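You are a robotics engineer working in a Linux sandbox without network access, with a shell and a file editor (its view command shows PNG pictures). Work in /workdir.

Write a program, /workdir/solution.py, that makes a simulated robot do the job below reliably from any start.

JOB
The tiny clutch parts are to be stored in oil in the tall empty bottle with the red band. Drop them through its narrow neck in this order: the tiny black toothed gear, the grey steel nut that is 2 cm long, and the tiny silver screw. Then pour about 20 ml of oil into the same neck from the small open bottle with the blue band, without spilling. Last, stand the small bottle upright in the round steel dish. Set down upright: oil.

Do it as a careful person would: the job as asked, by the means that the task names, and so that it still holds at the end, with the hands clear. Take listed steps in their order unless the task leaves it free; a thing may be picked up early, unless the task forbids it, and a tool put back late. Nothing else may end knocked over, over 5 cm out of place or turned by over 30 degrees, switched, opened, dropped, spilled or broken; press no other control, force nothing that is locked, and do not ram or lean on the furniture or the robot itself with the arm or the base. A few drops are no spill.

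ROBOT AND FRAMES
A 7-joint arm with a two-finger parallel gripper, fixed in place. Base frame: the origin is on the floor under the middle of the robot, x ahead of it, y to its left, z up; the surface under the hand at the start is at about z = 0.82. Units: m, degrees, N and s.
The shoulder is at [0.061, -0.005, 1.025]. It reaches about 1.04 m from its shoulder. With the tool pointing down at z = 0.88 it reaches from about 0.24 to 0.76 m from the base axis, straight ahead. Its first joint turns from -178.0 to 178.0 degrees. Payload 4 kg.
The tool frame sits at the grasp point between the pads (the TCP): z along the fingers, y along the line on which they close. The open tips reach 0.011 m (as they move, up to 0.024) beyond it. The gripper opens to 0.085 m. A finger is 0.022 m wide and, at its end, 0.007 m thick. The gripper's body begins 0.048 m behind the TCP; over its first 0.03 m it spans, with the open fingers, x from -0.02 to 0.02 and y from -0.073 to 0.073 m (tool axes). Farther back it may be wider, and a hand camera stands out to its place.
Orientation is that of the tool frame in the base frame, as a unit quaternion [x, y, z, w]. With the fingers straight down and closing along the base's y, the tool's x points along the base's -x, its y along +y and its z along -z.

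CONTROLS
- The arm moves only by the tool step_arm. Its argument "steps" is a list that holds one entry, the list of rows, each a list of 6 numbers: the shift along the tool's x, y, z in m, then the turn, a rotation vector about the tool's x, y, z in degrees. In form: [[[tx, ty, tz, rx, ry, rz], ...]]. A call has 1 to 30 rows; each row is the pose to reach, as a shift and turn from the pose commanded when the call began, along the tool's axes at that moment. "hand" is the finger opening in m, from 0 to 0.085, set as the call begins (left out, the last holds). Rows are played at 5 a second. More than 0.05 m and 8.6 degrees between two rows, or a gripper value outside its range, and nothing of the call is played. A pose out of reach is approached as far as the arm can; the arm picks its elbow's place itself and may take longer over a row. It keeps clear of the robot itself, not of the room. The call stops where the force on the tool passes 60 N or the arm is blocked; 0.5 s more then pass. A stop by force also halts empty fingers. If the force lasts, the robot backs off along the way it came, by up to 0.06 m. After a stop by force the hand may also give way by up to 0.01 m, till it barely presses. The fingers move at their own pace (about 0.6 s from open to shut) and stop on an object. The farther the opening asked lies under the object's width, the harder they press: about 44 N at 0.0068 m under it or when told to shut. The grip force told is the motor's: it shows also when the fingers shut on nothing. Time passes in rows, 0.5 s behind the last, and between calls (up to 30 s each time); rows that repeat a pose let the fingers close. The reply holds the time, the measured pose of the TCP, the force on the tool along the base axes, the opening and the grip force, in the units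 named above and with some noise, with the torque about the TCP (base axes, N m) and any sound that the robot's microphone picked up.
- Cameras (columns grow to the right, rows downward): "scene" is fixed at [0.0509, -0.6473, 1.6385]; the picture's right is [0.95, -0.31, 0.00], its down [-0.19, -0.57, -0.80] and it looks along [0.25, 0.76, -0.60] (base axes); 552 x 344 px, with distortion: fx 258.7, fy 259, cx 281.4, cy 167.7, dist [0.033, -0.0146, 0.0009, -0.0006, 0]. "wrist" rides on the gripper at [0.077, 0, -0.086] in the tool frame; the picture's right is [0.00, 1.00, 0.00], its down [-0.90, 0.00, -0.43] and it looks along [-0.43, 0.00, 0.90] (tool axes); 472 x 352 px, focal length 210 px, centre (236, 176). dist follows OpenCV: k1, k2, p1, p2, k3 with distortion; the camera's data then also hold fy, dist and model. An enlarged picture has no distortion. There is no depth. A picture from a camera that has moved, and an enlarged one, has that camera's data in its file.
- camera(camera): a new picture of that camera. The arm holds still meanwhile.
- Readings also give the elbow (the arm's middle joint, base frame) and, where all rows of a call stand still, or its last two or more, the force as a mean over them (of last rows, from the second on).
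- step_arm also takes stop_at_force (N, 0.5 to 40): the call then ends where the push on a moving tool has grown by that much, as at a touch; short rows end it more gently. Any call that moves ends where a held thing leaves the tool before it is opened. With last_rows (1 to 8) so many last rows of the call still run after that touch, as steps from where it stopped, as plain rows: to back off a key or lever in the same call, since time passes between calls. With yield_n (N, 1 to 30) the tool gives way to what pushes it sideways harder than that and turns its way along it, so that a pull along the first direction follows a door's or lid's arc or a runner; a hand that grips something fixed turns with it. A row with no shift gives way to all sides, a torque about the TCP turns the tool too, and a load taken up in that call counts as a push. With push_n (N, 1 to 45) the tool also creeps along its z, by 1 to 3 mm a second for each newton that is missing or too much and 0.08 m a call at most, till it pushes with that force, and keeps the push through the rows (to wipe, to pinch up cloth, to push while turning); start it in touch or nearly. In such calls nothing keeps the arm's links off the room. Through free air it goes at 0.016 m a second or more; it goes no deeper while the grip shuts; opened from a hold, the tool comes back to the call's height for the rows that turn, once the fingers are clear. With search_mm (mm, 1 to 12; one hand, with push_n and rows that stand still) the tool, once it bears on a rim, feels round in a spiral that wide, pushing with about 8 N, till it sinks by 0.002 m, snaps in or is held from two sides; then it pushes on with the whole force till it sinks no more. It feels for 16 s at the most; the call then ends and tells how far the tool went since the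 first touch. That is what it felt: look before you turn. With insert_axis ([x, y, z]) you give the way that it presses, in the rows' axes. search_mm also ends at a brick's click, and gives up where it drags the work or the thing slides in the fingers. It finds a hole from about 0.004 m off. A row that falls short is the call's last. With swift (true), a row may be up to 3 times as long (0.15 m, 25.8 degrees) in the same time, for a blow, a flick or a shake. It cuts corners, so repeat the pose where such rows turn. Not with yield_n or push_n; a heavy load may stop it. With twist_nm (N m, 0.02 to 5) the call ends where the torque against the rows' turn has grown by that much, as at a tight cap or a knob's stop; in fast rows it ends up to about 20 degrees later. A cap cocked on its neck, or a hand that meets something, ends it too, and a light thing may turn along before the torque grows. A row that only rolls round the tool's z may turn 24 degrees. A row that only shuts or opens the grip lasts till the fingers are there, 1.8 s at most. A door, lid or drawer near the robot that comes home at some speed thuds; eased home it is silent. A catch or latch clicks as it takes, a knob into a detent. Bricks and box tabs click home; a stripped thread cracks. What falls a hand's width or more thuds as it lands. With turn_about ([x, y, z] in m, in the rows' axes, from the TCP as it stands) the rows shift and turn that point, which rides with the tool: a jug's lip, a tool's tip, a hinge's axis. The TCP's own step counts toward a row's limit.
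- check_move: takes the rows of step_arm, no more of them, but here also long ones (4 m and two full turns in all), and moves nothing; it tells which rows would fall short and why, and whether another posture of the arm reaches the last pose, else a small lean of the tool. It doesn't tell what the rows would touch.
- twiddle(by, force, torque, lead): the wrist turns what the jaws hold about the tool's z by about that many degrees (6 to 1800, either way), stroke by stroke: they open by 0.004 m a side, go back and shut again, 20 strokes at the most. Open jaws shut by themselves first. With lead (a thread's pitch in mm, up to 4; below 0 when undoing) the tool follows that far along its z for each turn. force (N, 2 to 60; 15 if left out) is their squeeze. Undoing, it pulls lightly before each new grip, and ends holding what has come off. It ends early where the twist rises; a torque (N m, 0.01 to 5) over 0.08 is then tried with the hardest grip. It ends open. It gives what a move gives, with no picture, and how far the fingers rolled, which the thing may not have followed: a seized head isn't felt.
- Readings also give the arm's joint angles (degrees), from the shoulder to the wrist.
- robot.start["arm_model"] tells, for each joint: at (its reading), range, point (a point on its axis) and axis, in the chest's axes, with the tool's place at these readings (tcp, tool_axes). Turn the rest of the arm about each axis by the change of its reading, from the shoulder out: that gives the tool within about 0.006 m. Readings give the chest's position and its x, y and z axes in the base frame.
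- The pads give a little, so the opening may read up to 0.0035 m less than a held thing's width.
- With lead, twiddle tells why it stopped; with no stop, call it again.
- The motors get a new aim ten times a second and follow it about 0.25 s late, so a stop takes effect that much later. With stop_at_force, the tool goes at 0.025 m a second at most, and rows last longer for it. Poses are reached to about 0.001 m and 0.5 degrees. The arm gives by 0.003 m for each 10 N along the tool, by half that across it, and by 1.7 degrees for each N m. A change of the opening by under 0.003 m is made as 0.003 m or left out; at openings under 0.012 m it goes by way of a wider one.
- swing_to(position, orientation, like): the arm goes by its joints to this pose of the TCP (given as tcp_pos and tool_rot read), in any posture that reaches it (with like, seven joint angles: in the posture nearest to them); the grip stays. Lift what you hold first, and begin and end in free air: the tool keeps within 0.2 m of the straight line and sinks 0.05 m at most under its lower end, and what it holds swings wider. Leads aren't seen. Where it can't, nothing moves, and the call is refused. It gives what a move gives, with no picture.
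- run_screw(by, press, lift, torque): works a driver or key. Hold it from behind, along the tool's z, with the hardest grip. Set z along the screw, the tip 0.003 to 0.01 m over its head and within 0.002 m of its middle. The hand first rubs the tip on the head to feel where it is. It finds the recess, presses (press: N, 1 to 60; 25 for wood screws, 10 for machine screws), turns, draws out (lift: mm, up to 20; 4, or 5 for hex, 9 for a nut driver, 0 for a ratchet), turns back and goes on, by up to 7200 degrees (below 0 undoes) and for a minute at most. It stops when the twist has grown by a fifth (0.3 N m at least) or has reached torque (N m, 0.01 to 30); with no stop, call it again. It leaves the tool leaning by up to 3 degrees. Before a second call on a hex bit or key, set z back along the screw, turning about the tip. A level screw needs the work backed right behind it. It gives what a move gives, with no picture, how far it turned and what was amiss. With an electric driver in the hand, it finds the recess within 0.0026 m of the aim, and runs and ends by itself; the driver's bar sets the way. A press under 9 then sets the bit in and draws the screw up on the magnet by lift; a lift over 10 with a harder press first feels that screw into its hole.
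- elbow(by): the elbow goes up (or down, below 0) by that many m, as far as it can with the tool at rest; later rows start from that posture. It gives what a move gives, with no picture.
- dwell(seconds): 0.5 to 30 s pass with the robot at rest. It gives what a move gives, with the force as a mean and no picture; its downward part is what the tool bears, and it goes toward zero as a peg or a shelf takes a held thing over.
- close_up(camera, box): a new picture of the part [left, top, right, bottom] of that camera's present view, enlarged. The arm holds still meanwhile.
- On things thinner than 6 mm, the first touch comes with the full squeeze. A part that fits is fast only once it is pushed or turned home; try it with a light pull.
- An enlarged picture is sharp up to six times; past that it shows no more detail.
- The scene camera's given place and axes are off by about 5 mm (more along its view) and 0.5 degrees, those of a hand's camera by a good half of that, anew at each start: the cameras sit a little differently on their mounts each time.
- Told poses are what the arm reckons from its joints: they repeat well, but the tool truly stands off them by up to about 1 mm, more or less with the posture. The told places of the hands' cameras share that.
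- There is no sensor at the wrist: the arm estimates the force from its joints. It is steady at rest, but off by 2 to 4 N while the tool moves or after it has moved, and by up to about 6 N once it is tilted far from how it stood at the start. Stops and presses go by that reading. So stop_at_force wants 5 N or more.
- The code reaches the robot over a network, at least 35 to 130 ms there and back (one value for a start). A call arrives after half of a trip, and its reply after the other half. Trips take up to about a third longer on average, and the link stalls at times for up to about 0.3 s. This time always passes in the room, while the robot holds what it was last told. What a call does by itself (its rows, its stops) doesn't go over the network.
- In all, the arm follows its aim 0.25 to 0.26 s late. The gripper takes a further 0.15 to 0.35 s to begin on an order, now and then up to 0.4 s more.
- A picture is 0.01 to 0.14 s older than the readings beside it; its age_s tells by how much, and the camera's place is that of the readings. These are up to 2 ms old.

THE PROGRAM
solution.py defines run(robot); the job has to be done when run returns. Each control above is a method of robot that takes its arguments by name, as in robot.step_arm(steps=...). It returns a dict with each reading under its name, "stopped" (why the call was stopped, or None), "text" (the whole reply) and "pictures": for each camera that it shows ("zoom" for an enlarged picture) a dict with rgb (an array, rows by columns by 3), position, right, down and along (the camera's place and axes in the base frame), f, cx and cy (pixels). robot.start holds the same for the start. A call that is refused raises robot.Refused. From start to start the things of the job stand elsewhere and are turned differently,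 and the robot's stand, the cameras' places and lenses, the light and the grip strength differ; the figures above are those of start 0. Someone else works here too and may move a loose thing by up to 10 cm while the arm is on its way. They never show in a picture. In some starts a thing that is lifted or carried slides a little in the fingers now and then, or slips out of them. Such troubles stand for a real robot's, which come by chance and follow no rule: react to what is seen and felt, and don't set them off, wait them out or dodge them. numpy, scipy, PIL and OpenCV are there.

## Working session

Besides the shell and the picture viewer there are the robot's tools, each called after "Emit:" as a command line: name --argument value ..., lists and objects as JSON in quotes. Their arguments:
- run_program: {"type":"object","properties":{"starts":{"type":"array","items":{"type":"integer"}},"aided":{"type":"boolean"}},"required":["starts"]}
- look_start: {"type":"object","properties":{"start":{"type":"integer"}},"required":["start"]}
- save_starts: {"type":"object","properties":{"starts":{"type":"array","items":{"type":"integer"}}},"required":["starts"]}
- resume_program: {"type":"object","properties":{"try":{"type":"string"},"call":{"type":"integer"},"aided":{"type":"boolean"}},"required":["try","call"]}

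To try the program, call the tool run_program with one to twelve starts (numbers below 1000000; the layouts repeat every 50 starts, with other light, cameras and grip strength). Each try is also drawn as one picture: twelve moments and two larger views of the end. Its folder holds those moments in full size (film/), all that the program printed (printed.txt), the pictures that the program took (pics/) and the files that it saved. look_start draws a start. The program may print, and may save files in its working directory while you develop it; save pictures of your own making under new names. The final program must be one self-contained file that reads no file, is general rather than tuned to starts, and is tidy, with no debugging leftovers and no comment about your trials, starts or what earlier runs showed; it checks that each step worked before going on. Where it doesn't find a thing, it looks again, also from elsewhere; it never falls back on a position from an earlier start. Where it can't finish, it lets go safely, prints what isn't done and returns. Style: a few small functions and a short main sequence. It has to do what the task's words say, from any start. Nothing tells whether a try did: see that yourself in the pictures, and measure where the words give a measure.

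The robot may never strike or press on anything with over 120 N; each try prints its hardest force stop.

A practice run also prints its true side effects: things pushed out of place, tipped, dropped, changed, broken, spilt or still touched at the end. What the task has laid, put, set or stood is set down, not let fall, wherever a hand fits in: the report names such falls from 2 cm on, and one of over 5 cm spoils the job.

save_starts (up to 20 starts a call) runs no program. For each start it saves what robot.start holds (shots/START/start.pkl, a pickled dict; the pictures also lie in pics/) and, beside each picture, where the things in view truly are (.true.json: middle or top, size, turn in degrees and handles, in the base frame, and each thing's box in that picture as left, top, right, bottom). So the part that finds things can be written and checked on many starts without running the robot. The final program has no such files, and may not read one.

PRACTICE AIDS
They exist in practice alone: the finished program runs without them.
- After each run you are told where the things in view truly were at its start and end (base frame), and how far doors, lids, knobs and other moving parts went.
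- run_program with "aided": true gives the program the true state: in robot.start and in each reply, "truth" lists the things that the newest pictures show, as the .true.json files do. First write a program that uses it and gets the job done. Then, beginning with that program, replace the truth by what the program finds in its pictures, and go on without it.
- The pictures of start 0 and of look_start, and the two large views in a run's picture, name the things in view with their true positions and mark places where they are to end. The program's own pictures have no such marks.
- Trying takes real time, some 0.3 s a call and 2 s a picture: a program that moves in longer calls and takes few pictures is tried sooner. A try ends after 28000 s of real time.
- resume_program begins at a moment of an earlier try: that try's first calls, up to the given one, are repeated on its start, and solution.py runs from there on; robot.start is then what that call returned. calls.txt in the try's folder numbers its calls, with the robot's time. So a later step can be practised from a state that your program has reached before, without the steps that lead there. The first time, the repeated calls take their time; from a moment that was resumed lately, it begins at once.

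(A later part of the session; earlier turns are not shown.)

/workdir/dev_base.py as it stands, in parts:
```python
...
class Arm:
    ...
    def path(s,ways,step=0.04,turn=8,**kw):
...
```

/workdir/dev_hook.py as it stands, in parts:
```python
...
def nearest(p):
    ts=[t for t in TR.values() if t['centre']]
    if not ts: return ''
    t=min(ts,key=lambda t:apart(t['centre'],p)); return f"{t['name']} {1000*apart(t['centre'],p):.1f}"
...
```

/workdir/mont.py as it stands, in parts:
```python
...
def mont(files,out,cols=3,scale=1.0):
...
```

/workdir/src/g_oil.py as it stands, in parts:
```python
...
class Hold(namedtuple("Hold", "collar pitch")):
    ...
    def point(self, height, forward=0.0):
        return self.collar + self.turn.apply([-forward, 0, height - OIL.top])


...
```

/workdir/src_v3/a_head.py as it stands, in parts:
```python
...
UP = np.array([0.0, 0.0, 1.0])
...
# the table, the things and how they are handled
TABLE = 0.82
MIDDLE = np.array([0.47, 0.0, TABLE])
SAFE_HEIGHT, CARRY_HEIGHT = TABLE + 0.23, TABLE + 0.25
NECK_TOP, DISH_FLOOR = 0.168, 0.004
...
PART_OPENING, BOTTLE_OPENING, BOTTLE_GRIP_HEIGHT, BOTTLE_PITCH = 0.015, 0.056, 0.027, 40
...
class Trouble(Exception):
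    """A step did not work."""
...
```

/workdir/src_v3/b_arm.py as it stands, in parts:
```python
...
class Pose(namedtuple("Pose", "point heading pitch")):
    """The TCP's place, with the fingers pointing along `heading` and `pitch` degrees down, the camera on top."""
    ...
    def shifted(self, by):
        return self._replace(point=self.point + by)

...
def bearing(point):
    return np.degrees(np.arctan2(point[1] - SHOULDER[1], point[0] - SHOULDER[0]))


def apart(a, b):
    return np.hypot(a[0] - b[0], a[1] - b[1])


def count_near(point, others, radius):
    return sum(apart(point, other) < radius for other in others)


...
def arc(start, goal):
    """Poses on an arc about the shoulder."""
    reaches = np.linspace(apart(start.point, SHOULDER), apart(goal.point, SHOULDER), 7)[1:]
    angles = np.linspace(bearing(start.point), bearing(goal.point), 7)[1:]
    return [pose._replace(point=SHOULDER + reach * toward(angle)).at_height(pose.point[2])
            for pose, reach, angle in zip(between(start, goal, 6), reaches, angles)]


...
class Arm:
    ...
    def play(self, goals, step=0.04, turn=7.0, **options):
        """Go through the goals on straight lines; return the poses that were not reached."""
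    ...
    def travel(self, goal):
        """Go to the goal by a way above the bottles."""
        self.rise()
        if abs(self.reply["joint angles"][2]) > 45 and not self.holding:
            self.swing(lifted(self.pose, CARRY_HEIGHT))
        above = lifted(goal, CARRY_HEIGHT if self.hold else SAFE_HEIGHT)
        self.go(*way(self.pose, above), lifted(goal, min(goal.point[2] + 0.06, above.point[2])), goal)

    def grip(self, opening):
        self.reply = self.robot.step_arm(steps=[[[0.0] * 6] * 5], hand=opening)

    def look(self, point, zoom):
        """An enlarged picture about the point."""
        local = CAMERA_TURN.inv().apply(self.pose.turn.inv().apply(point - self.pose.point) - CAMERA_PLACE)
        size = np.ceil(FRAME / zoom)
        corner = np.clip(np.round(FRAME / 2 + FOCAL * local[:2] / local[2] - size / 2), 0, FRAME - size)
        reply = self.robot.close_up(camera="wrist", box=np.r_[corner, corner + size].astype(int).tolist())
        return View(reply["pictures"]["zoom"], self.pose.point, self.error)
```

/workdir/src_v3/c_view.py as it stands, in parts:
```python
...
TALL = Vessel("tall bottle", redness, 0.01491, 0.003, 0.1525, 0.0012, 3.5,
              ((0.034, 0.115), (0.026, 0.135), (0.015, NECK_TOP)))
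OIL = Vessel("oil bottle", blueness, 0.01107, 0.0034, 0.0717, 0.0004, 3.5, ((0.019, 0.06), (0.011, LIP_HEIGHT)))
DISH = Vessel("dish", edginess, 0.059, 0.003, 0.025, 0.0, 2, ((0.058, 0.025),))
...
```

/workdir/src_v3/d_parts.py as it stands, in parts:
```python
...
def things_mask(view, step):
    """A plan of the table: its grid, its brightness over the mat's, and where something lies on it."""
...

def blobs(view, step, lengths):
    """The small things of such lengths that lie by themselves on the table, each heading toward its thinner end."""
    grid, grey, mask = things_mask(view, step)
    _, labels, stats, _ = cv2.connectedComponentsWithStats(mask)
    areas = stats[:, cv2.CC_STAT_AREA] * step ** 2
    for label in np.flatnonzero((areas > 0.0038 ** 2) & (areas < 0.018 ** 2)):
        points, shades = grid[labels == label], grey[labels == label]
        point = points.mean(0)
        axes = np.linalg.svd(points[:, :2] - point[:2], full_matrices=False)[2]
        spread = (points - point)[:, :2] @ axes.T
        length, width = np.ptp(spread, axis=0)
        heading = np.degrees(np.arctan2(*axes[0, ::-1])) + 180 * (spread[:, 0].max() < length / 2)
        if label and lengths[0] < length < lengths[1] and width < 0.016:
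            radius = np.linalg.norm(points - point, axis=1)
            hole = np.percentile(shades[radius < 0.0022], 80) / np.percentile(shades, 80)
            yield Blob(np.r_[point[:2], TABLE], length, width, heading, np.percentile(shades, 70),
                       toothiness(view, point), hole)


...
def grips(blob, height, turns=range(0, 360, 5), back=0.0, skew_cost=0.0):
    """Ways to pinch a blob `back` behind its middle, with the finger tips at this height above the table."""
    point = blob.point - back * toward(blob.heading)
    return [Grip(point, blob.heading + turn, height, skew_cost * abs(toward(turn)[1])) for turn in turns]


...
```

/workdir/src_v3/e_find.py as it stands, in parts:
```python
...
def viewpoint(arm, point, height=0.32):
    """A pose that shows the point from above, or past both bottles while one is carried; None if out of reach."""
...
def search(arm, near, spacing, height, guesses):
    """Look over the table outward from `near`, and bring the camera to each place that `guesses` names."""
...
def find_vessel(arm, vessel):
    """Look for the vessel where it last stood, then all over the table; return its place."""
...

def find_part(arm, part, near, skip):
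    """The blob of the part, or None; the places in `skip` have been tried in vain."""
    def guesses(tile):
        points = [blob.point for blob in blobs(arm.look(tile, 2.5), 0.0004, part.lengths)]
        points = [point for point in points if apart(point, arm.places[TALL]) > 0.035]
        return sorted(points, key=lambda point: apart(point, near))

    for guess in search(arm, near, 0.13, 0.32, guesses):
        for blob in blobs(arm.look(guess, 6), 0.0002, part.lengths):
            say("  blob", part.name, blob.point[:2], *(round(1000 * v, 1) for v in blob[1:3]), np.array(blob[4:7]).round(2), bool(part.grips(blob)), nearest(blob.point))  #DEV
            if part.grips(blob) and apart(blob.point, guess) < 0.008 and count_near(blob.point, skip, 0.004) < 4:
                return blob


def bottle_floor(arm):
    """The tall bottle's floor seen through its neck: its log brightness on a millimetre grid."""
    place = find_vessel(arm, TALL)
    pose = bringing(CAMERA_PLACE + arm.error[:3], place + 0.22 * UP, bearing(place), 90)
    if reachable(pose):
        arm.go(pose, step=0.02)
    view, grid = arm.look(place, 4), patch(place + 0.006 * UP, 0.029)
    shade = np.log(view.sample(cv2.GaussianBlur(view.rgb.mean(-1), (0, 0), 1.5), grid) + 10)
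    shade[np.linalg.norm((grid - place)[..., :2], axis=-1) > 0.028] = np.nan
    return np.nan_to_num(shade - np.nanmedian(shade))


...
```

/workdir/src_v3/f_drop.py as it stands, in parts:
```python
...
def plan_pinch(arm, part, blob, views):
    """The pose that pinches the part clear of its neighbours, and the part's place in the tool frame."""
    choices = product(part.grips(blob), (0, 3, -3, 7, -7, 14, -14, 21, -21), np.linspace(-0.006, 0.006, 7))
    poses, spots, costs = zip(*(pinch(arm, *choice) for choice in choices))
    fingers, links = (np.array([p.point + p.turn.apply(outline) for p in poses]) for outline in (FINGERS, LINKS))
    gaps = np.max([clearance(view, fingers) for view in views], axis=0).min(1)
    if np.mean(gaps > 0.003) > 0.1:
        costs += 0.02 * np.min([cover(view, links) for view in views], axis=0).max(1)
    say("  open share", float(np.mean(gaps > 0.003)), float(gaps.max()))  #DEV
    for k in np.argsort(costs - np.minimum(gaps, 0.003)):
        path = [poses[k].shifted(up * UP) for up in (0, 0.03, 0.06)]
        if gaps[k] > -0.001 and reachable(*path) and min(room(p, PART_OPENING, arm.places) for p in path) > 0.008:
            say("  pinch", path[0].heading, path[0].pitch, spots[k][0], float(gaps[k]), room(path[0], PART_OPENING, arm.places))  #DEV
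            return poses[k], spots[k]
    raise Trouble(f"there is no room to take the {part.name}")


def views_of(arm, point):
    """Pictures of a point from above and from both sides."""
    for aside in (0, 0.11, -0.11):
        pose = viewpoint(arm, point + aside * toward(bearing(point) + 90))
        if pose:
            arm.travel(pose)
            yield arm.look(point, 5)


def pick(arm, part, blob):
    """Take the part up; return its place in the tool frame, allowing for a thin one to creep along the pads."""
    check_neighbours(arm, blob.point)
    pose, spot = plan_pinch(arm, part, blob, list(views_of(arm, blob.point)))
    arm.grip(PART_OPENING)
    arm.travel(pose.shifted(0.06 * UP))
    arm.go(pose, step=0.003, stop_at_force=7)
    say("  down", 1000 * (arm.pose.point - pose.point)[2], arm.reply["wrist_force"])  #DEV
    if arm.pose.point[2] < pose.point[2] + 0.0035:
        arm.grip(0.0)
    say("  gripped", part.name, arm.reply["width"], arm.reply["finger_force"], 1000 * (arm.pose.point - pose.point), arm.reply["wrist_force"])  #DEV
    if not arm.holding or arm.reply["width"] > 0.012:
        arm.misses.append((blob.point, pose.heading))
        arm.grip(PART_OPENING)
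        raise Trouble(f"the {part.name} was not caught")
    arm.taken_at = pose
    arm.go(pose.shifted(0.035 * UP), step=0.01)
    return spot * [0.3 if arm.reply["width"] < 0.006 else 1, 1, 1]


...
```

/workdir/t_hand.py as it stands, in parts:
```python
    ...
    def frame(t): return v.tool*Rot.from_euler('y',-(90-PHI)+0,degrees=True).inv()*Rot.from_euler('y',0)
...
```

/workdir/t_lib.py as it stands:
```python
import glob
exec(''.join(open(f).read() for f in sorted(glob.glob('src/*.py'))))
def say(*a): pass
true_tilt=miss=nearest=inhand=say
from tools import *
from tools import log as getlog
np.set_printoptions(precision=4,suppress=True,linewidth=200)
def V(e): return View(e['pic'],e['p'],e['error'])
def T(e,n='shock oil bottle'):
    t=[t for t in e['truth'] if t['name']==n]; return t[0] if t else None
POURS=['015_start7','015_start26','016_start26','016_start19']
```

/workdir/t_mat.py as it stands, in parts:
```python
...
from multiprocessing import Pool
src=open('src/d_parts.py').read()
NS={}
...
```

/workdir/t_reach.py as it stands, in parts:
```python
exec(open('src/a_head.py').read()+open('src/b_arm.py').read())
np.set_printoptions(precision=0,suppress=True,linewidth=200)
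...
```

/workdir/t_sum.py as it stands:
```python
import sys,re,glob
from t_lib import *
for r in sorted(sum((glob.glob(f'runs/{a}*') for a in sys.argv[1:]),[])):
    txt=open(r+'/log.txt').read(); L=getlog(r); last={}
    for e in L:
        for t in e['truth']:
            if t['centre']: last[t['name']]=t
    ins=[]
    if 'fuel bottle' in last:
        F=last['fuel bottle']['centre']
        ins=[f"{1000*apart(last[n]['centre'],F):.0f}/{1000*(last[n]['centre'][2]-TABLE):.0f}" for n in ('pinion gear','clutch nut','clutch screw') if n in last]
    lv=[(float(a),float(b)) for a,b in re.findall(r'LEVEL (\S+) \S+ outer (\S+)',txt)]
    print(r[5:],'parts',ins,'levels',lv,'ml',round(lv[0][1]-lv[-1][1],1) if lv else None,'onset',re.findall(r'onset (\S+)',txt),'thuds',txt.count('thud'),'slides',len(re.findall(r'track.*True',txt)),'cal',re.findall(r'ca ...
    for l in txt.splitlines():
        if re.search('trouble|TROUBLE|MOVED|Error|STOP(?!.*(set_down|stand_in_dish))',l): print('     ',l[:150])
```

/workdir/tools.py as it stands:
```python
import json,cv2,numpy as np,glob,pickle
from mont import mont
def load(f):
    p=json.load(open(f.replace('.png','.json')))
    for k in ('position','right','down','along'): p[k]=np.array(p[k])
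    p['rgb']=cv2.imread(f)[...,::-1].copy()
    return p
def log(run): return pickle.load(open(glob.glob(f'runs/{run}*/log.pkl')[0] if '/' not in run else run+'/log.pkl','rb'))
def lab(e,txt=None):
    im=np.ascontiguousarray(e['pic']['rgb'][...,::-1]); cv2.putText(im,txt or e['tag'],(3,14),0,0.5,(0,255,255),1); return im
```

View /workdir/m.png

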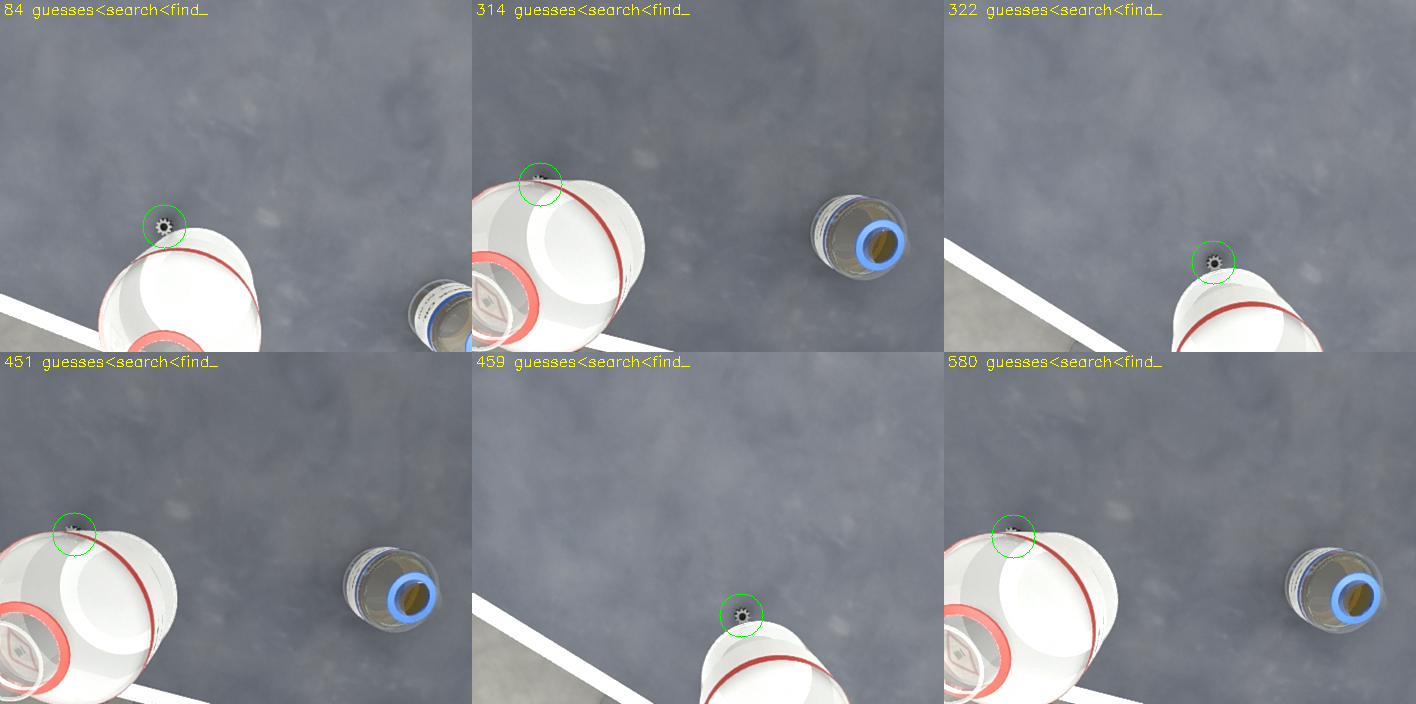

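```bash
cd /workdir && sed -n '/STEP drop in the nut/,/STEP pour/p' runs/048_start152/log.txt | cut -c1-170 | grep -v "sight" | head -70; python t_check.py 048 | cut -c1-200
```

```text
STEP drop in the nut 152.7
  blob nut [0.6685 0.1538] 10.4 10.4 [1.58 0.07 1.08] True clutch nut 0.5
  open share 0.0004409 0.003118
  pinch 2.203 90 0.006 0.00084 0.1436
  down 1.11e-13 [-0.3, 0.1, 1.1]
  gripped nut 0.0085 34.2 [0.763  0.0917 0.1   ] [-0.1, 0.1, 1.3]
  STOP 113 play<travel<drop<bring_over_neck<store_part stopped in row 13: the held thing left the tool; the commanded pose is [0.5648, -0.099, 1.0586]
  heard 113 thud
  trouble what the fingers held slipped out
  MOVED 115 clutch nut [0.669, 0.154, 0.83] [0.59, -0.069, 0.83]
  blob nut [ 0.5892 -0.0695] 11 10.4 [1.41 0.03 1.07] True clutch nut 0.9
  open share 1 0.007017
  pinch -9.014 90 0 0.005877 0.04516
  down 0.3 [0.9, 0.5, 2.6]
  gripped nut 0.0075 34 [0.0657 0.118  0.4   ] [0.3, 0.0, 2.0]
  drop 0.0075 clutch nut off neck [ 0.  0. 92.]
  heard 139 thud
  floor 0.15
STEP drop in the screw 239
  blob screw [ 0.5244 -0.2725] 12.4 5.2 [1.28 0.1  0.83] False steel parts dish 56.8
  blob screw [ 0.537  -0.2557] 9.2 6.2 [1.19 0.08 1.01] True steel parts dish 55.4
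  open share 0.0119 0.003836
  trouble there is no room to take the screw
  blob screw [ 0.2011 -0.1814] 9.7 7.8 [1.96 0.02 0.55] False fuel bottle 305.0
  blob screw [ 0.1996 -0.1158] 8.9 7.6 [2.14 0.02 0.56] False fuel bottle 312.1
  blob screw [ 0.2319 -0.0623] 7.5 7.5 [1.64 0.01 0.53] False fuel bottle 296.3
  blob screw [0.2046 0.069 ] 8.1 7.3 [1.9   nan 0.58] False pinion gear 387.3
  blob screw [0.2343 0.0142] 7.9 7.7 [1.65 0.02 0.52] False pinion gear 330.8
  blob screw [0.2023 0.0582] 8.7 6.7 [1.62  nan 0.61] True pinion gear 382.5
  blob screw [0.2322 0.0029] 7.9 7.4 [1.71 0.01 0.51] False pinion gear 326.3
  blob screw [0.2051 0.1342] 8.2 7.4 [1.62 0.01 0.58] False shock oil bottle 353.4
  blob screw [0.2348 0.0792] 8 7.5 [1.55 0.02 0.52] False clutch screw 356.0
  blob screw [0.5799 0.1665] 8.9 6.2 [1.64 0.05 1.09] True clutch screw 0.5
  open share 1 0.008809
  pinch 87.64 90 0 0.008336 0.04611
  down 0.9 [0.0, 0.2, 5.2]
  gripped screw 0.0054 31.3 [0.8298 0.9905 0.8   ] [-0.2, 0.4, 3.9]
  drop 0.0048 clutch screw off neck [-2.  1. 98.]
  heard 257 thud
  floor 0.1489
STEP pour the oil 432.6
048_start152 before [(np.float64(43.0), 0.049), (np.float64(43.0), 0.049), (np.float64(43.0), 0.048), (np.float64(43.0), 0.049)] after [(np.float64(21.0), 0.052), (np.float64(21.5), 0.052)] ML 21.9
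048_start155 before [(np.float64(49.5), 0.05), (np.float64(49.5), 0.05), (np.float64(49.5), 0.048), (np.float64(49.8), 0.05)] after [(np.float64(29.3), 0.043), (np.float64(28.3), 0.046)] ML 21.1
048_start156 before [(np.float64(50.5), 0.049), (np.float64(49.8), 0.05), (np.float64(49.3), 0.049), (np.float64(49.8), 0.049)] after [(np.float64(30.3), 0.047), (np.float64(32.5), 0.046)] ML 19.4
048_start157 before [(np.float64(50.8), 0.045), (np.float64(51.0), 0.05), (np.float64(50.5), 0.049), (np.float64(50.8), 0.05)] after [(np.float64(32.8), 0.046), (np.float64(32.0), 0.046)] ML 17.9
048_start158 before [(np.float64(49.0), 0.049), (np.float64(49.0), 0.05), (np.float64(49.0), 0.05), (np.float64(49.0), 0.05)] after [(np.float64(29.3), 0.044), (np.float64(29.5), 0.044)] ML 19.6
048_start159 before [(np.float64(41.5), 0.048), (np.float64(41.5), 0.048), (np.float64(41.3), 0.048), (np.float64(41.5), 0.046)] after [(np.float64(22.8), 0.052), (np.float64(23.0), 0.052)] ML 18.6
048_start180 before [(np.float64(38.5), 0.048), (np.float64(38.3), 0.046), (np.float64(39.3), 0.048), (np.float64(39.3), 0.047)] after [(np.float64(17.8), 0.052), (np.float64(12.0), 0.015)] ML 21.0
048_start181 before [(np.float64(39.0), 0.042), (np.float64(39.0), 0.043), (np.float64(39.0), 0.038), (np.float64(38.8), 0.04)] after [(np.float64(16.8), 0.051), (np.float64(17.0), 0.051)] ML 22.1
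048_start182 before [(np.float64(48.5), 0.05), (np.float64(47.5), 0.05), (np.float64(47.8), 0.05), (np.float64(48.3), 0.05)] after [(np.float64(28.3), 0.05), (np.float64(28.3), 0.05)] ML 19.7
048_start183 before [(np.float64(42.5), 0.037), (np.float64(42.3), 0.041), (np.float64(41.5), 0.042), (np.float64(42.3), 0.043)] after [(np.float64(21.0), 0.046), (np.float64(21.8), 0.046)] ML 21.2
048_start186 before None after None ML None
048_start190 before [(np.float64(50.0), 0.049), (np.float64(50.0), 0.049), (np.float64(49.5), 0.049), (np.float64(50.3), 0.049)] after [(np.float64(30.8), 0.051), (np.float64(31.0), 0.051)] ML 19.1
mean 20.139704545454546 sd 1.3170846542915333
```

```bash
cd /workdir && cp -r src src_v4 && python - <<'EOF'
def sub(p,a,b):
    s=open(p).read(); assert s.count(a)==1,(p,a,s.count(a)); open(p,'w').write(s.replace(a,b))
sub('src/d_parts.py','''def blobs(view, step, lengths):
    """The small things of such lengths that lie by themselves on the table, each heading toward its thinner end."""
    grid, grey, mask = things_mask(view, step)
''','''def blobs(view, step, lengths, places):
    """The small things of such lengths that lie on the table outside the vessels, each heading to its thinner end."""
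    grid, grey, mask = things_mask(view, step)
    for vessel, place in places.items():
        mask[np.linalg.norm((grid - place)[..., :2], axis=-1) < vessel.outline[0][0]] = 0
''')
s=open('src/e_find.py').read()
a=s.index('def find_part'); b=s.index('def bottle_floor')
s=s[:a]+'''def shove(arm, point):
    """Push what lies at the tall bottle's foot into the open with the bottle itself, and draw the bottle back."""
    place = find_vessel(arm, TALL)
    push = 0.07 * (point - place) / apart(point, place)
    gaps = [apart(place + push, find_vessel(arm, vessel)) - vessel.outline[0][0] for vessel in (OIL, DISH)]
    if min(gaps) > 0.05 and (place + 1.5 * push)[0] > TABLE_FRONT:
        pose = Pose(place + (NECK_TOP + 0.01) * UP, bearing(place), 90)
        arm.grip(BOTTLE_OPENING)
        arm.travel(pose)
        arm.grip(0.0)
        say("  shove", push, arm.reply["width"], arm.reply["finger_force"])  #DEV
        arm.play([pose.shifted(push)], step=0.005, stop_at_force=8)
        arm.look(place + 1.5 * push, 2)  #DEV
        arm.play([pose], step=0.005)
        arm.grip(BOTTLE_OPENING)


def find_part(arm, part, near, skip):
    """The blob of the part, or None; the places in `skip` have been tried in vain."""
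    def guesses(tile):
        points = [blob.point for blob in blobs(arm.look(tile, 2.5), 0.0004, part.lengths, arm.places)]
        return sorted(points, key=lambda point: apart(point, near))

    at_foot = []
    for guess in search(arm, near, 0.13, 0.32, guesses):
        for blob in blobs(arm.look(guess, 6), 0.0002, part.lengths, arm.places):
            say("  blob", part.name, blob.point[:2], *(round(1000 * v, 1) for v in blob[1:3]), np.array(blob[4:7]).round(2), bool(part.grips(blob)), nearest(blob.point))  #DEV
            if part.grips(blob) and apart(blob.point, guess) < 0.008 and count_near(blob.point, skip, 0.004) < 4:
                return blob
        if apart(guess, arm.places[TALL]) < 0.085:
            at_foot.append(guess)
    if at_foot:
        shove(arm, at_foot[0])
        raise Trouble(f"the {part.name} lies too close to the tall bottle")


'''+s[b:]
open('src/e_find.py','w').write(s)
sub('src/a_head.py','TABLE = 0.82\n','TABLE, TABLE_FRONT = 0.82, 0.32\n')
EOF
cat > t_foot.py <<'EOF'
"""coarse guesses near the tall bottle, with and without the cut"""
from t_lib import *
import sys,os
from multiprocessing import Pool
NAMES={TALL:'fuel bottle',OIL:'shock oil bottle',DISH:'steel parts dish'}
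def job(r):
    L=getlog(r); last={}; out=[]; n=0; extra=0; lost=0
    for e in L:
        for t in e['truth']:
            if t['centre']: last[t['name']]=np.array(t['centre'])
        if not e['tag'].startswith('guesses<search<find_part') or not all(v in last for v in NAMES.values()): continue
        places={v:np.r_[last[k][:2],TABLE] for v,k in NAMES.items()}; v=V(e)
        if min(np.linalg.norm(v.origin[:2]-p[:2]) for p in places.values())>0.25: continue
        n+=1
        B=list(blobs(v,0.0004,(0.0045,0.028),places)); B0=list(blobs(v,0.0004,(0.0045,0.028),{}))
        extra+=sum(count_near(b.point,[c.point for c in B0],0.002)==0 for b in B); lost+=sum(count_near(b.point,[c.point for c in B],0.002)==0 for b in B0)
        for b in B:
            d=apart(b.point,places[TALL])
            if d<0.085:
                near=min((k for k in last if 'clutch' in k or 'pinion' in k),key=lambda k:apart(last[k],b.point),default=None)
                out.append(f"n{e['n']} d {d:.3f} {1000*b.length:.1f}x{1000*b.width:.1f} at {b.point[:2]} {near} {near and round(1000*apart(last[near],b.point))}")
    return r,n,extra,lost,out
if __name__=='__main__':
    with Pool(2) as p:
        for r,n,x,l,o in p.map(job,sorted(sum((glob.glob(f'runs/{a}*') for a in sys.argv[1:]),[]))):
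            print(r[5:],n,'new',x,'gone',l); [print('    ',s) for s in o]
EOF
python t_foot.py 046 047 048
```

```text
046_start160 4 new 1 gone 0
046_start161 7 new 1 gone 0
046_start162 5 new 1 gone 0
     n41 d 0.064 14.0x1.6 at [0.3659 0.1421] clutch screw 216
046_start163 15 new 2 gone 0
     n53 d 0.080 15.6x0.8 at [ 0.497  -0.0303] clutch screw 164
046_start164 7 new 0 gone 0
046_start165 6 new 1 gone 0
     n37 d 0.036 14.2x4.9 at [0.415  0.0501] clutch screw 178
046_start166 9 new 1 gone 0
046_start167 5 new 0 gone 0
046_start168 7 new 2 gone 0
     n44 d 0.079 21.3x3.5 at [ 0.4851 -0.158 ] clutch screw 290
     n44 d 0.070 22.5x2.2 at [ 0.4988 -0.1894] clutch shoe 312
046_start169 25 new 0 gone 0
046_start170 11 new 1 gone 0
     n53 d 0.034 25.7x3.5 at [0.4039 0.0587] clutch screw 233
046_start171 10 new 1 gone 0
047_start152 20 new 0 gone 1
047_start153 11 new 1 gone 0
047_start154 11 new 2 gone 0
     n43 d 0.077 12.7x8.8 at [ 0.3033 -0.0021] clutch screw 347
047_start155 7 new 1 gone 0
047_start172 11 new 0 gone 0
     n49 d 0.062 19.2x0.8 at [0.4992 0.0283] clutch screw 119
047_start173 14 new 0 gone 0
047_start174 4 new 1 gone 0
     n51 d 0.039 13.4x6.8 at [ 0.3716 -0.1178] clutch screw 278
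047_start175 7 new 1 gone 0
     n45 d 0.039 17.3x8.6 at [0.434  0.0397] clutch screw 165
047_start176 7 new 1 gone 3
047_start177 7 new 1 gone 0
     n45 d 0.034 21.6x4.0 at [0.3744 0.0302] clutch screw 209
047_start178 11 new 2 gone 0
     n33 d 0.037 26.4x13.0 at [ 0.3806 -0.1482] clutch screw 372
     n33 d 0.082 8.8x2.5 at [ 0.4838 -0.1061] clutch screw 289
     n39 d 0.083 18.5x3.2 at [ 0.4835 -0.1009] clutch screw 284
047_start179 5 new 2 gone 0
     n35 d 0.034 17.8x3.2 at [0.3748 0.0048] clutch screw 214
     n35 d 0.081 21.6x0.8 at [0.3692 0.1194] clutch screw 217
048_start152 32 new 0 gone 2
048_start155 7 new 4 gone 0
     n35 d 0.037 8.7x6.0 at [ 0.3689 -0.1047] clutch screw 305
     n37 d 0.036 8.1x5.4 at [ 0.4109 -0.1135] clutch screw 285
048_start156 7 new 2 gone 0
     n51 d 0.082 16.9x4.6 at [0.3956 0.1133] clutch screw 134
048_start157 6 new 0 gone 0
048_start158 7 new 1 gone 0
     n55 d 0.035 12.1x3.6 at [0.5032 0.0794] clutch screw 78
048_start159 7 new 0 gone 0
048_start180 9 new 2 gone 2
     n33 d 0.035 7.5x3.8 at [ 0.3782 -0.148 ] clutch screw 373
048_start181 8 new 0 gone 0
048_start182 9 new 0 gone 1
048_start183 10 new 0 gone 1
048_start186 77 new 10 gone 2
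     n84 d 0.038 10.7x9.6 at [0.3641 0.1767] pinion gear 0
     n322 d 0.038 12.8x9.9 at [0.3641 0.1769] pinion gear 0
     n459 d 0.038 12.0x10.0 at [0.364  0.1769] pinion gear 0
     n586 d 0.035 13.7x2.2 at [0.3187 0.1195] pinion gear 73
     n588 d 0.038 12.7x10.6 at [0.3641 0.1769] pinion gear 0
048_start190 8 new 0 gone 0
```

```bash
cd /workdir && python - <<'EOF'
import glob,re,numpy as np
for f in sorted(glob.glob('runs/*/log.txt')):
    txt=open(f).read(); slip='left the tool' in txt
    for m in re.finditer(r'MOVED (\d+) (.*?) (\[.*?\]) (\[.*?\])',txt):
        a,b=np.array(eval(m[3])),np.array(eval(m[4])); d=np.hypot(*(a-b)[:2])
        if d>0.02 and not slip and not (m[2] in('pinion gear','clutch nut','clutch screw') and a[2]>0.826 and a[0]<0.55) and not (m[2]=='shock oil bottle' and b[2]>0.866): print(f[5:-8],m[1],m[2],a,b,round(d,3))
EOF
grep -h "  pinch" runs/04[2-8]*/log.txt | awk '{print $NF}' | sort -g | head -20 | tr '\n' ' '
```

```text
017_start0 113 pinion gear [0.654 0.139 0.824] [0.622 0.089 0.824] 0.059
022_start14 65 pinion gear [0.604 0.039 0.824] [0.552 0.086 0.824] 0.07
024_start21 106 clutch nut [0.719 0.105 0.83 ] [0.688 0.147 0.83 ] 0.052
024_start23 87 clutch nut [0.669 0.054 0.83 ] [0.609 0.086 0.83 ] 0.068
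024_start28 84 clutch nut [0.669 0.154 0.83 ] [0.614 0.226 0.83 ] 0.091
025_start21 74 clutch screw [0.621 0.106 0.822] [0.675 0.13  0.822] 0.059
027_start7 77 clutch nut [0.669 0.054 0.83 ] [0.607 0.081 0.83 ] 0.068
028_start50 82 pinion gear [0.654 0.139 0.824] [ 0.449 -0.103  0.824] 0.317
028_start50 120 pinion gear [ 0.449 -0.103  0.824] [ 0.426 -0.187  0.824] 0.087
028_start50 142 pinion gear [ 0.426 -0.187  0.824] [0.565 0.017 0.824] 0.247
028_start50 221 clutch nut [0.669 0.154 0.83 ] [0.478 0.053 0.83 ] 0.216
028_start50 328 clutch screw [0.58  0.166 0.822] [0.539 0.082 0.822] 0.093
028_start50 348 clutch screw [0.539 0.082 0.822] [ 0.531 -0.129  0.822] 0.211
028_start64 72 pinion gear [0.604 0.039 0.824] [0.433 0.044 0.824] 0.171
028_start64 92 pinion gear [0.433 0.044 0.824] [ 0.438 -0.016  0.824] 0.06
028_start64 114 pinion gear [ 0.438 -0.016  0.824] [0.379 0.143 0.824] 0.17
028_start64 148 pinion gear [0.379 0.143 0.824] [ 0.533 -0.154  0.824] 0.335
028_start64 225 clutch nut [0.619 0.055 0.83 ] [ 0.388 -0.054  0.824] 0.255
028_start64 251 clutch nut [ 0.388 -0.054  0.824] [ 0.513 -0.086  0.824] 0.129
028_start64 277 clutch nut [ 0.513 -0.086  0.824] [ 0.369 -0.155  0.824] 0.16
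028_start64 342 clutch screw [0.53  0.066 0.822] [0.534 0.087 0.822] 0.021
028_start64 368 clutch screw [0.534 0.087 0.822] [ 0.567 -0.172  0.822] 0.261
028_start64 388 clutch screw [ 0.567 -0.172  0.822] [ 0.497 -0.167  0.822] 0.07
028_start71 100 pinion gear [0.704 0.089 0.824] [0.522 0.11  0.824] 0.183
028_start71 126 pinion gear [0.522 0.11  0.824] [ 0.472 -0.108  0.824] 0.224
028_start71 160 pinion gear [ 0.472 -0.108  0.824] [0.529 0.026 0.824] 0.146
028_start71 205 clutch nut [0.719 0.105 0.83 ] [0.652 0.13  0.83 ] 0.072
028_start71 225 clutch nut [0.652 0.13  0.83 ] [0.436 0.062 0.83 ] 0.226
028_start71 336 clutch screw [0.63  0.116 0.822] [0.459 0.099 0.822] 0.172
028_start71 362 clutch screw [0.459 0.099 0.822] [0.426 0.021 0.822] 0.085
029_start100 113 clutch nut [0.669 0.155 0.83 ] [0.577 0.174 0.824] 0.094
029_start101 155 clutch nut [0.719 0.105 0.83 ] [0.611 0.118 0.83 ] 0.109
029_start101 180 clutch nut [0.611 0.118 0.83 ] [0.493 0.003 0.83 ] 0.165
029_start103 125 clutch nut [0.719 0.104 0.83 ] [0.61  0.119 0.83 ] 0.11
029_start103 150 clutch nut [0.61  0.119 0.83 ] [0.499 0.006 0.83 ] 0.158
029_start104 109 clutch nut [0.719 0.105 0.83 ] [0.603 0.112 0.83 ] 0.116
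029_start104 132 clutch nut [0.603 0.112 0.83 ] [0.478 0.116 0.83 ] 0.125
029_start106 91 clutch nut [0.619 0.104 0.83 ] [ 0.512 -0.006  0.83 ] 0.153
029_start107 111 clutch nut [0.669 0.055 0.83 ] [0.56  0.065 0.83 ] 0.109
029_start107 131 clutch nut [0.56  0.065 0.83 ] [0.486 0.11  0.83 ] 0.087
029_start108 79 clutch nut [0.669 0.054 0.83 ] [0.571 0.199 0.824] 0.175
029_start109 94 clutch nut [0.669 0.054 0.83 ] [0.61  0.116 0.83 ] 0.086
029_start109 119 clutch nut [0.61  0.116 0.83 ] [0.5   0.127 0.83 ] 0.111
029_start110 95 clutch nut [0.669 0.105 0.83 ] [0.58  0.129 0.824] 0.092
029_start114 72 clutch nut [0.619 0.054 0.83 ] [0.568 0.079 0.83 ] 0.057
029_start114 95 clutch nut [0.568 0.079 0.83 ] [0.45  0.088 0.83 ] 0.118
030_start100 119 clutch nut [0.669 0.155 0.83 ] [0.554 0.049 0.824] 0.156
030_start101 123 clutch nut [0.719 0.105 0.83 ] [ 0.48  -0.013  0.824] 0.267
030_start103 127 clutch nut [0.719 0.104 0.83 ] [ 0.462 -0.172  0.824] 0.377
030_start104 129 clutch nut [0.719 0.105 0.83 ] [ 0.502 -0.143  0.824] 0.33
030_start109 117 clutch nut [0.669 0.054 0.83 ] [ 0.481 -0.136  0.824] 0.267
030_start110 127 clutch nut [0.669 0.105 0.83 ] [0.552 0.022 0.824] 0.143
030_start115 103 clutch nut [0.669 0.104 0.83 ] [ 0.536 -0.133  0.824] 0.272
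031_start118 88 clutch nut [0.669 0.105 0.83 ] [0.621 0.122 0.83 ] 0.051
031_start23 84 clutch nut [0.669 0.054 0.83 ] [0.616 0.073 0.83 ] 0.056
032_start125 88 clutch nut [0.669 0.105 0.83 ] [0.628 0.148 0.83 ] 0.059
042_start85 135 clutch nut [0.719 0.154 0.83 ] [0.628 0.189 0.83 ] 0.097
043_start84 122 clutch nut [0.669 0.154 0.83 ] [0.613 0.23  0.83 ] 0.094
043_start89 112 clutch nut [0.669 0.054 0.83 ] [0.605 0.088 0.83 ] 0.072
044_start84 98 clutch nut [0.669 0.154 0.83 ] [0.614 0.214 0.83 ] 0.081
047_start177 88 clutch nut [0.669 0.054 0.83 ] [0.618 0.068 0.83 ] 0.053
048_start182 96 clutch nut [0.669 0.154 0.83 ] [0.609 0.173 0.83 ] 0.063
0.00849 0.00875 0.009055 0.009496 0.00984 0.01031 0.01067 0.0123 0.01288 0.01726 0.02517 0.02657 0.02746 0.0299 0.02995 0.03617 0.03814 0.03996 0.04214 0.04412 
```

```bash
cd /workdir && python - <<'EOF'
def sub(p,a,b):
    s=open(p).read(); assert s.count(a)==1,(p,a,s.count(a)); open(p,'w').write(s.replace(a,b))
s=open('src/e_find.py').read()
a=s.index('def shove'); b=s.index('def bottle_floor')
s=s[:a]+'''def find_part(arm, part, near, skip):
    """The blob of the part, or None; the places in `skip` have been tried in vain."""
    def guesses(tile):
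        points = [blob.point for blob in blobs(arm.look(tile, 2.5), 0.0004, part.lengths, arm.places)]
        return sorted(points, key=lambda point: apart(point, near))

    for guess in search(arm, near, 0.13, 0.32, guesses):
        if apart(guess, arm.places[TALL]) < 0.05 and (outside := viewpoint(arm, 2 * guess - arm.places[TALL])):
            arm.travel(outside)
        for blob in blobs(arm.look(guess, 6), 0.0002, part.lengths, arm.places):
            say("  blob", part.name, blob.point[:2], *(round(1000 * v, 1) for v in blob[1:3]), np.array(blob[4:7]).round(2), bool(part.grips(blob)), nearest(blob.point))  #DEV
            if part.grips(blob) and apart(blob.point, guess) < 0.008 and count_near(blob.point, skip, 0.004) < 4:
                return blob


'''+s[b:]
open('src/e_find.py','w').write(s)
sub('src/f_drop.py','''    """The pose that pinches the part clear of its neighbours, and the part's place in the tool frame."""''',
'''    """The pose that pinches the part clear of its neighbours and the part's place in the tool frame, or None."""''')
sub('src/f_drop.py','''            return poses[k], spots[k]
    raise Trouble(f"there is no room to take the {part.name}")
''','''            return poses[k], spots[k]


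def shove(arm, point):
    """Push what lies at the tall bottle's foot into the open with the bottle itself, and draw the bottle back."""
    place = arm.places[TALL]
    push = 0.07 * (point - place) / apart(point, place)
    gaps = [apart(place + push, arm.places[vessel]) - vessel.outline[0][0] for vessel in (OIL, DISH)]
    if apart(point, place) < 0.095 and min(gaps) > 0.05 and (place + 1.5 * push)[0] > TABLE_FRONT:
        pose = Pose(place + (NECK_TOP + 0.01) * UP, bearing(place), 90)
        arm.grip(BOTTLE_OPENING)
        arm.travel(pose)
        arm.grip(0.0)
        say("  shove", push, arm.reply["width"], arm.reply["finger_force"])  #DEV
        arm.play([pose.shifted(push)], step=0.005, stop_at_force=8)
        arm.look(place + 1.5 * push, 2)  #DEV
        arm.play([pose], step=0.005)
        arm.grip(BOTTLE_OPENING)
''')
sub('src/f_drop.py','''    pose, spot = plan_pinch(arm, part, blob, list(views_of(arm, blob.point)))
''','''    plan = plan_pinch(arm, part, blob, list(views_of(arm, blob.point)))
    if not plan:
        shove(arm, blob.point)
        raise Trouble(f"there is no room to take the {part.name}")
    pose, spot = plan
''')
EOF
python build.py; sed -n 78,90p runs/048_start186/calls.txt | cut -c1-150; cat dev_resume.py dev_inject.py
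```

```text
1058 lines
78 118.7 s step_arm
79 120.8 s step_arm
80 122.4 s step_arm
81 124.7 s step_arm
82 128.0 s step_arm
83 130.3 s step_arm
84 130.4 s close_up
85 132.8 s step_arm
86 132.9 s close_up
87 135.3 s step_arm
88 135.6 s close_up
89 138.1 s step_arm
90 138.1 s close_up

def dev_main(robot):
    arm=Arm(robot); arm.error=np.array([9.694395493747278e-07, -0.0001563248926847817, 0.001348650518830684, -0.0032526670834650733, -0.0014692937111355307, 0.0006118078191907639])
    arm.places={TALL:np.array([0.519,-0.031,TABLE]),OIL:np.array([0.314,0.006,TABLE]),DISH:np.array([0.564,-0.385,TABLE])}
    arm.hold=first_hold(); arm.taken_at=arm.pose.shifted(-0.03*UP)
    def first(arm):
        if arm.hold: track(arm)
        pour_oil(arm)
    for step in (first,stand_in_dish): say('STEP',attempt(arm,step))
# pretend that the vessels were moved: corrupt the noted places at chosen moments
_cnt={}
def _shift(arm,v,d,why):
    a=np.random.default_rng(len(OUT)).uniform(0,360); arm.places[v]=arm.places[v]+d*toward(a); say('INJECT',why,v.name,d,a)
def _wrap(name,when,v,d,after=False):
    f=globals()[name]; key=(name,when,v.name)
    def g(arm,*a,**k):
        _cnt[key]=_cnt.get(key,0)+1
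        if _cnt[key]==when and not after: _shift(arm,v,d,name)
        r=f(arm,*a,**k)
        if _cnt[key]==when and after: _shift(arm,v,d,name)
        return r
    globals()[name]=g
_wrap('drop',1,TALL,0.09); _wrap('drop',2,TALL,0.02); _wrap('drop',3,TALL,0.05)
_wrap('take_bottle',1,OIL,0.09); _wrap('tilt_to',1,TALL,0.012); _wrap('stand_in_dish',1,DISH,0.09)
```

Emit:
resume_program --try "048_start186" --call 83 --aided true

```text
start 186: the program ran to its end; ended at 591 s after 344 calls; force stops 0; side effects: none; picture: runs/049_start186/film.png
truly, at the start (base frame, m): fuel bottle middle [0.339, 0.148, 0.904], turned -48.0 degrees; shock oil bottle middle [0.384, 0.007, 0.864], turned 139.0 degrees; steel parts dish middle [0.549, -0.17, 0.832], turned 140.0 degrees
truly, at the end (base frame, m): fuel bottle middle [0.34, 0.151, 0.904], turned -48.0 degrees; shock oil bottle middle [0.548, -0.171, 0.868], turned 111.0 degrees; steel parts dish middle [0.549, -0.17, 0.832], turned 140.0 degrees; nitro engine middle [0.702, -0.137, 0.865], turned -110.0 degrees; clutch shoe middle [0.667, 0.046, 0.822], turned -51.0 degrees; thrust ring middle [0.692, 0.034, 0.821], turned -90.0 degrees; cup washer middle [0.683, 0.051, 0.821], turned -90.0 degrees; clutch shoe middle [0.669, 0.072, 0.822], turned -54.0 degrees; rear foam wheel middle [0.759, 0.004, 0.85], turned -57.0 degrees; clutch bell middle [0.722, 0.058, 0.833], turned -90.0 degrees; flywheel middle [0.695, 0.096, 0.826], turned -54.0 degrees; rear left suspension arm middle [0.783, 0.021, 0.839], turned to -0.0 degrees (shut 0.0, open 4.0); exhaust coupler middle [0.655, 0.165, 0.833], turned -90.0 degrees; battery box lid middle [0.718, 0.16, 0.86], turned -57.0 degrees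; front foam wheel middle [0.616, 0.223, 0.85], turned -57.0 degrees
truly, parts that move: front left suspension arm turns from 0 (shut) to 4 (open) degrees: -0 at the start, -0 to -0 on the way, -0 at the end; front belt pulley turns from 0 (shut) to 360 (open) degrees: 1.4 at the start, 1.4 to 1.4 on the way, 1.4 at the end; tank lid turns from 0 (shut) to 85 (open) degrees: -0 at the start, -0 to -0 on the way, -0 at the end; rear belt pulley turns from 0 (shut) to 360 (open) degrees: 1.9 at the start, 1.9 to 1.9 on the way, 1.9 at the end; rear left suspension arm turns from 0 (shut) to 4 (open) degrees: -0 at the start, -0 to -0 on the way, -0 at the end; front right suspension arm turns from 0 (shut) to 4 (open) degrees: -0 at the start, -0 to -0 on the way, -0 at the end; front right steering knuckle turns from -18 (shut) to 18 (open) degrees: -0 at the start, -0 to -0 on the way, -0 at the end; front left steering knuckle turns from -18 (shut) to 18 (open) degrees: -0 at the start, -0 to -0 on the way, -0 at the end
```

```bash
cd /workdir && python t_sum.py 049; sed -n '/STEP drop in the gear/,/STEP drop in the nut/p' runs/049_start186/log.txt | cut -c1-170; python - <<'EOF'
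from t_lib import *
L=getlog('runs/049_start186'); k=[i for i,e in enumerate(L) if e['tag'].startswith('shove')][0]
mont([lab(e,f"{e['n']} {e['tag'][:25]}") for e in [L[k-8],L[k-7],L[k-1],L[k],L[k+1],L[k+2]]],'m.png',3)
EOF
```

```text
049_start186 parts ['12/8', '24/8', '20/6'] levels [] ml None onset ['79'] thuds 3 slides 1 cal ['0.1205 6'] end 344 591
        MOVED 67 pinion gear [0.364, 0.177, 0.824] [0.407, 0.231, 0.824]
        MOVED 67 fuel bottle [0.339, 0.148, 0.904] [0.385, 0.201, 0.904]
        trouble there is no room to take the gear
        MOVED 72 fuel bottle [0.385, 0.201, 0.904] [0.34, 0.152, 0.904]
        MOVED 183 pinion gear [0.34, 0.151, 0.828] [0.347, 0.157, 0.828]
        MOVED 218 pinion gear [0.347, 0.157, 0.828] [0.35, 0.158, 0.828]
STEP drop in the gear 170.4
  blob gear [ 0.2535 -0.0393] 10.3 8.4 [1.55 0.01 0.54] False shock oil bottle 138.5
  blob gear [ 0.1976 -0.0941] 8.9 7.7 [2.02  nan 0.61] False shock oil bottle 212.0
  blob gear [ 0.2298 -0.0405] 8.1 7.8 [1.74 0.01 0.53] False shock oil bottle 161.4
  blob gear [0.3641 0.177 ] 9.9 9.1 [0.99 0.89 0.64] True pinion gear 0.1
  sight tall bottle 1 [1.0067] 90 [0.  0.1] -0.6
  sight oil bottle 1 [1.008] 90 [-0.1  0.1] 1.3
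  open share 0 0.001559
  shove [0.0459 0.0528 0.    ] 0.0232 22.3
  MOVED 67 pinion gear [0.364, 0.177, 0.824] [0.407, 0.231, 0.824]
  MOVED 67 fuel bottle [0.339, 0.148, 0.904] [0.385, 0.201, 0.904]
  trouble there is no room to take the gear
  MOVED 72 fuel bottle [0.385, 0.201, 0.904] [0.34, 0.152, 0.904]
  blob gear [ 0.2518 -0.0294] 8.9 8.3 [1.55 0.01 0.53] False shock oil bottle 137.1
  blob gear [0.4061 0.2308] 10.2 9.7 [1.21 0.88 0.45] True pinion gear 0.9
  sight tall bottle 1 [1.0059] 90 [-0.4 -0.1] -0.8
  sight oil bottle 1 [1.0081] 90 [ 0.1 -0. ] 1.2
  open share 1 0.007073
  pinch 47.78 90 0 0.0063 0.008848
  down -0.2 [0.5, 1.2, -1.3]
  gripped gear 0.0088 21.9 [0.1746 0.3119 0.1   ] [-0.4, 0.9, -0.7]
  sight tall bottle 1 [0.932  0.4108] 86 [-0.2 -0.4] -0.4
  drop 0.0088 pinion gear off neck [ 0. -1. 89.]
  heard 102 thud
  sight tall bottle 1 [1.0065] 90 [-0.4 -0.3] -0.5
  floor 0.15
STEP drop in the nut 287.1
```

View /workdir/m.png

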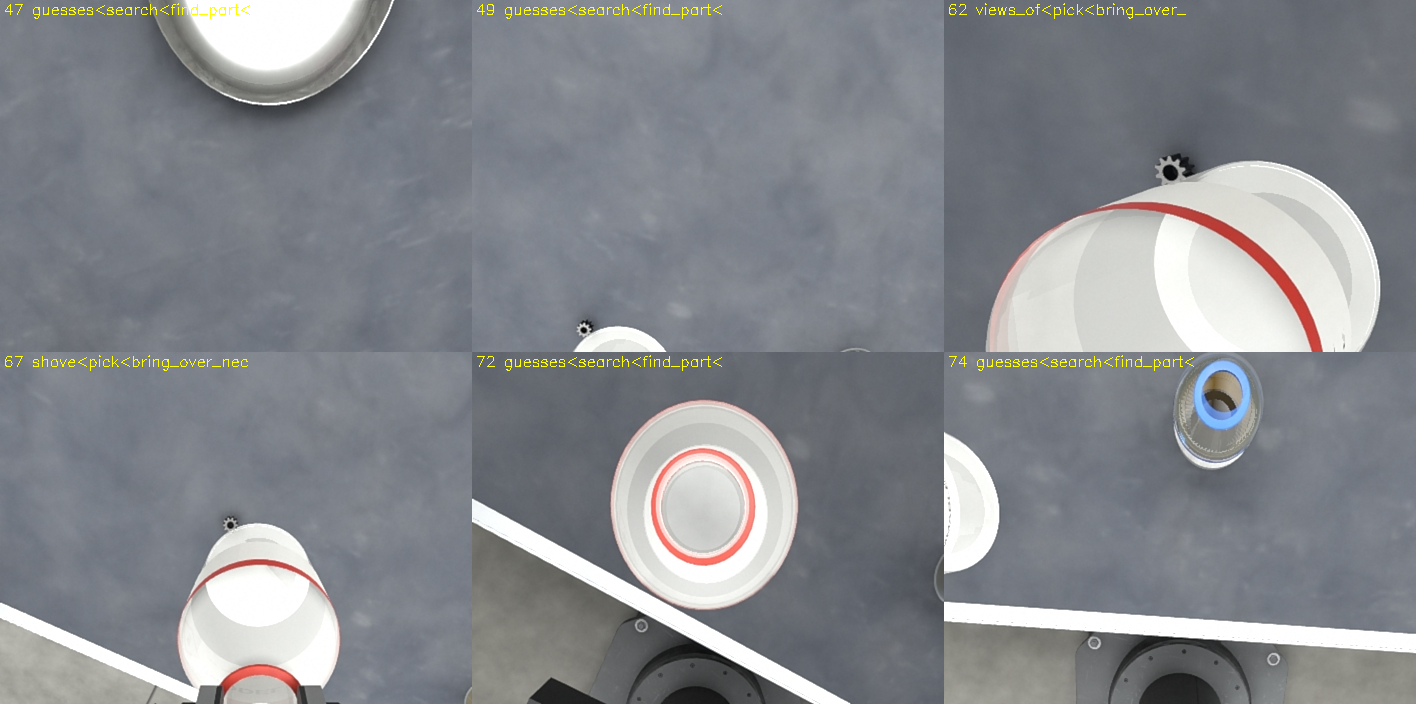

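```bash
cd /workdir
cat dev_fall.py; cat > t_mc.py <<'EOF'
from t_lib import *
import re,os
lay={}
for r in sorted(glob.glob('runs/04[2-8]*'))+sorted(glob.glob('runs/03[12]*')):
    k=int(r.split('start')[1])%50
    if k in lay or not os.path.exists(r+'/log.pkl'): continue
    first={}
    for e in getlog(r):
        for t in e['truth']:
            if t['centre']: first.setdefault(t['name'],np.array(t['centre']))
    if all(n in first for n in ('fuel bottle','shock oil bottle','steel parts dish','pinion gear')): lay[k]=first
print(len(lay)); rng=np.random.default_rng(0); P=[]
for k,f in sorted(lay.items()):
    a,b=f['pinion gear'],f['fuel bottle']; path=np.array([a[:2]]+[p.point[:2] for p in arc(Pose(a,0,90),Pose(b,0,90))])
    s=rng.uniform(0,6,4000); pts=np.stack([np.interp(s,range(7),path[:,i]) for i in (0,1)],1)+rng.normal(0,1,(4000,2))*rng.choice([0.015,0.03,0.06],4000)[:,None]
    d=lambda n:np.linalg.norm(pts-f[n][:2],axis=1)
    edge=a[0]-0.36
    P.append([np.mean(d('steel parts dish')<0.055),np.mean(abs(d('steel parts dish')-0.063)<0.008),np.mean(d('shock oil bottle')<0.035),np.mean(d('fuel bottle')<0.075),np.mean(pts[:,0]<edge)])
print('in dish, by dish, by oil, by tall, off table',np.mean(P,0))
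EOF
python t_mc.py
```

```text
_drop=drop; _n={}
def drop(arm,spot):
    k=_n[len(_done)]=_n.get(len(_done),0)+1
    if k>3: _drop(arm,spot); _done.append(1); return
    rng=np.random.default_rng(len(OUT))
    while True:
        p=np.r_[rng.uniform(0.4,0.58),rng.uniform(-0.15,0.15),TABLE]
        if min(apart(p,q) for q in arm.places.values())>0.075: break
    arm.travel(Pose(p,bearing(p),90).at_height(SAFE_HEIGHT))
    back=Rot.from_quat(arm.reply['tool_rot']).inv(); d=back.apply(0.025*toward(bearing(p)+200))
    arm.reply=arm.robot.step_arm(steps=[[[*(d*i),0,0,0] for i in (1,2,3,4,4)]],hand=PART_OPENING); say('FALL',p)
    raise Trouble('let fall')
_done=[]
def dev_main(robot):
    arm=Arm(robot); attempt(arm,survey)
    for part in (GEAR,NUT,SCREW):
        say('STEP',part.name); say('RESULT',attempt(arm,lambda arm: store_part(arm,part)))
        if len(_done)<1+(GEAR,NUT,SCREW).index(part): _done.append(0)
41
in dish, by dish, by oil, by tall, off table [0.0109 0.0086 0.0081 0.2344 0.0028]
```

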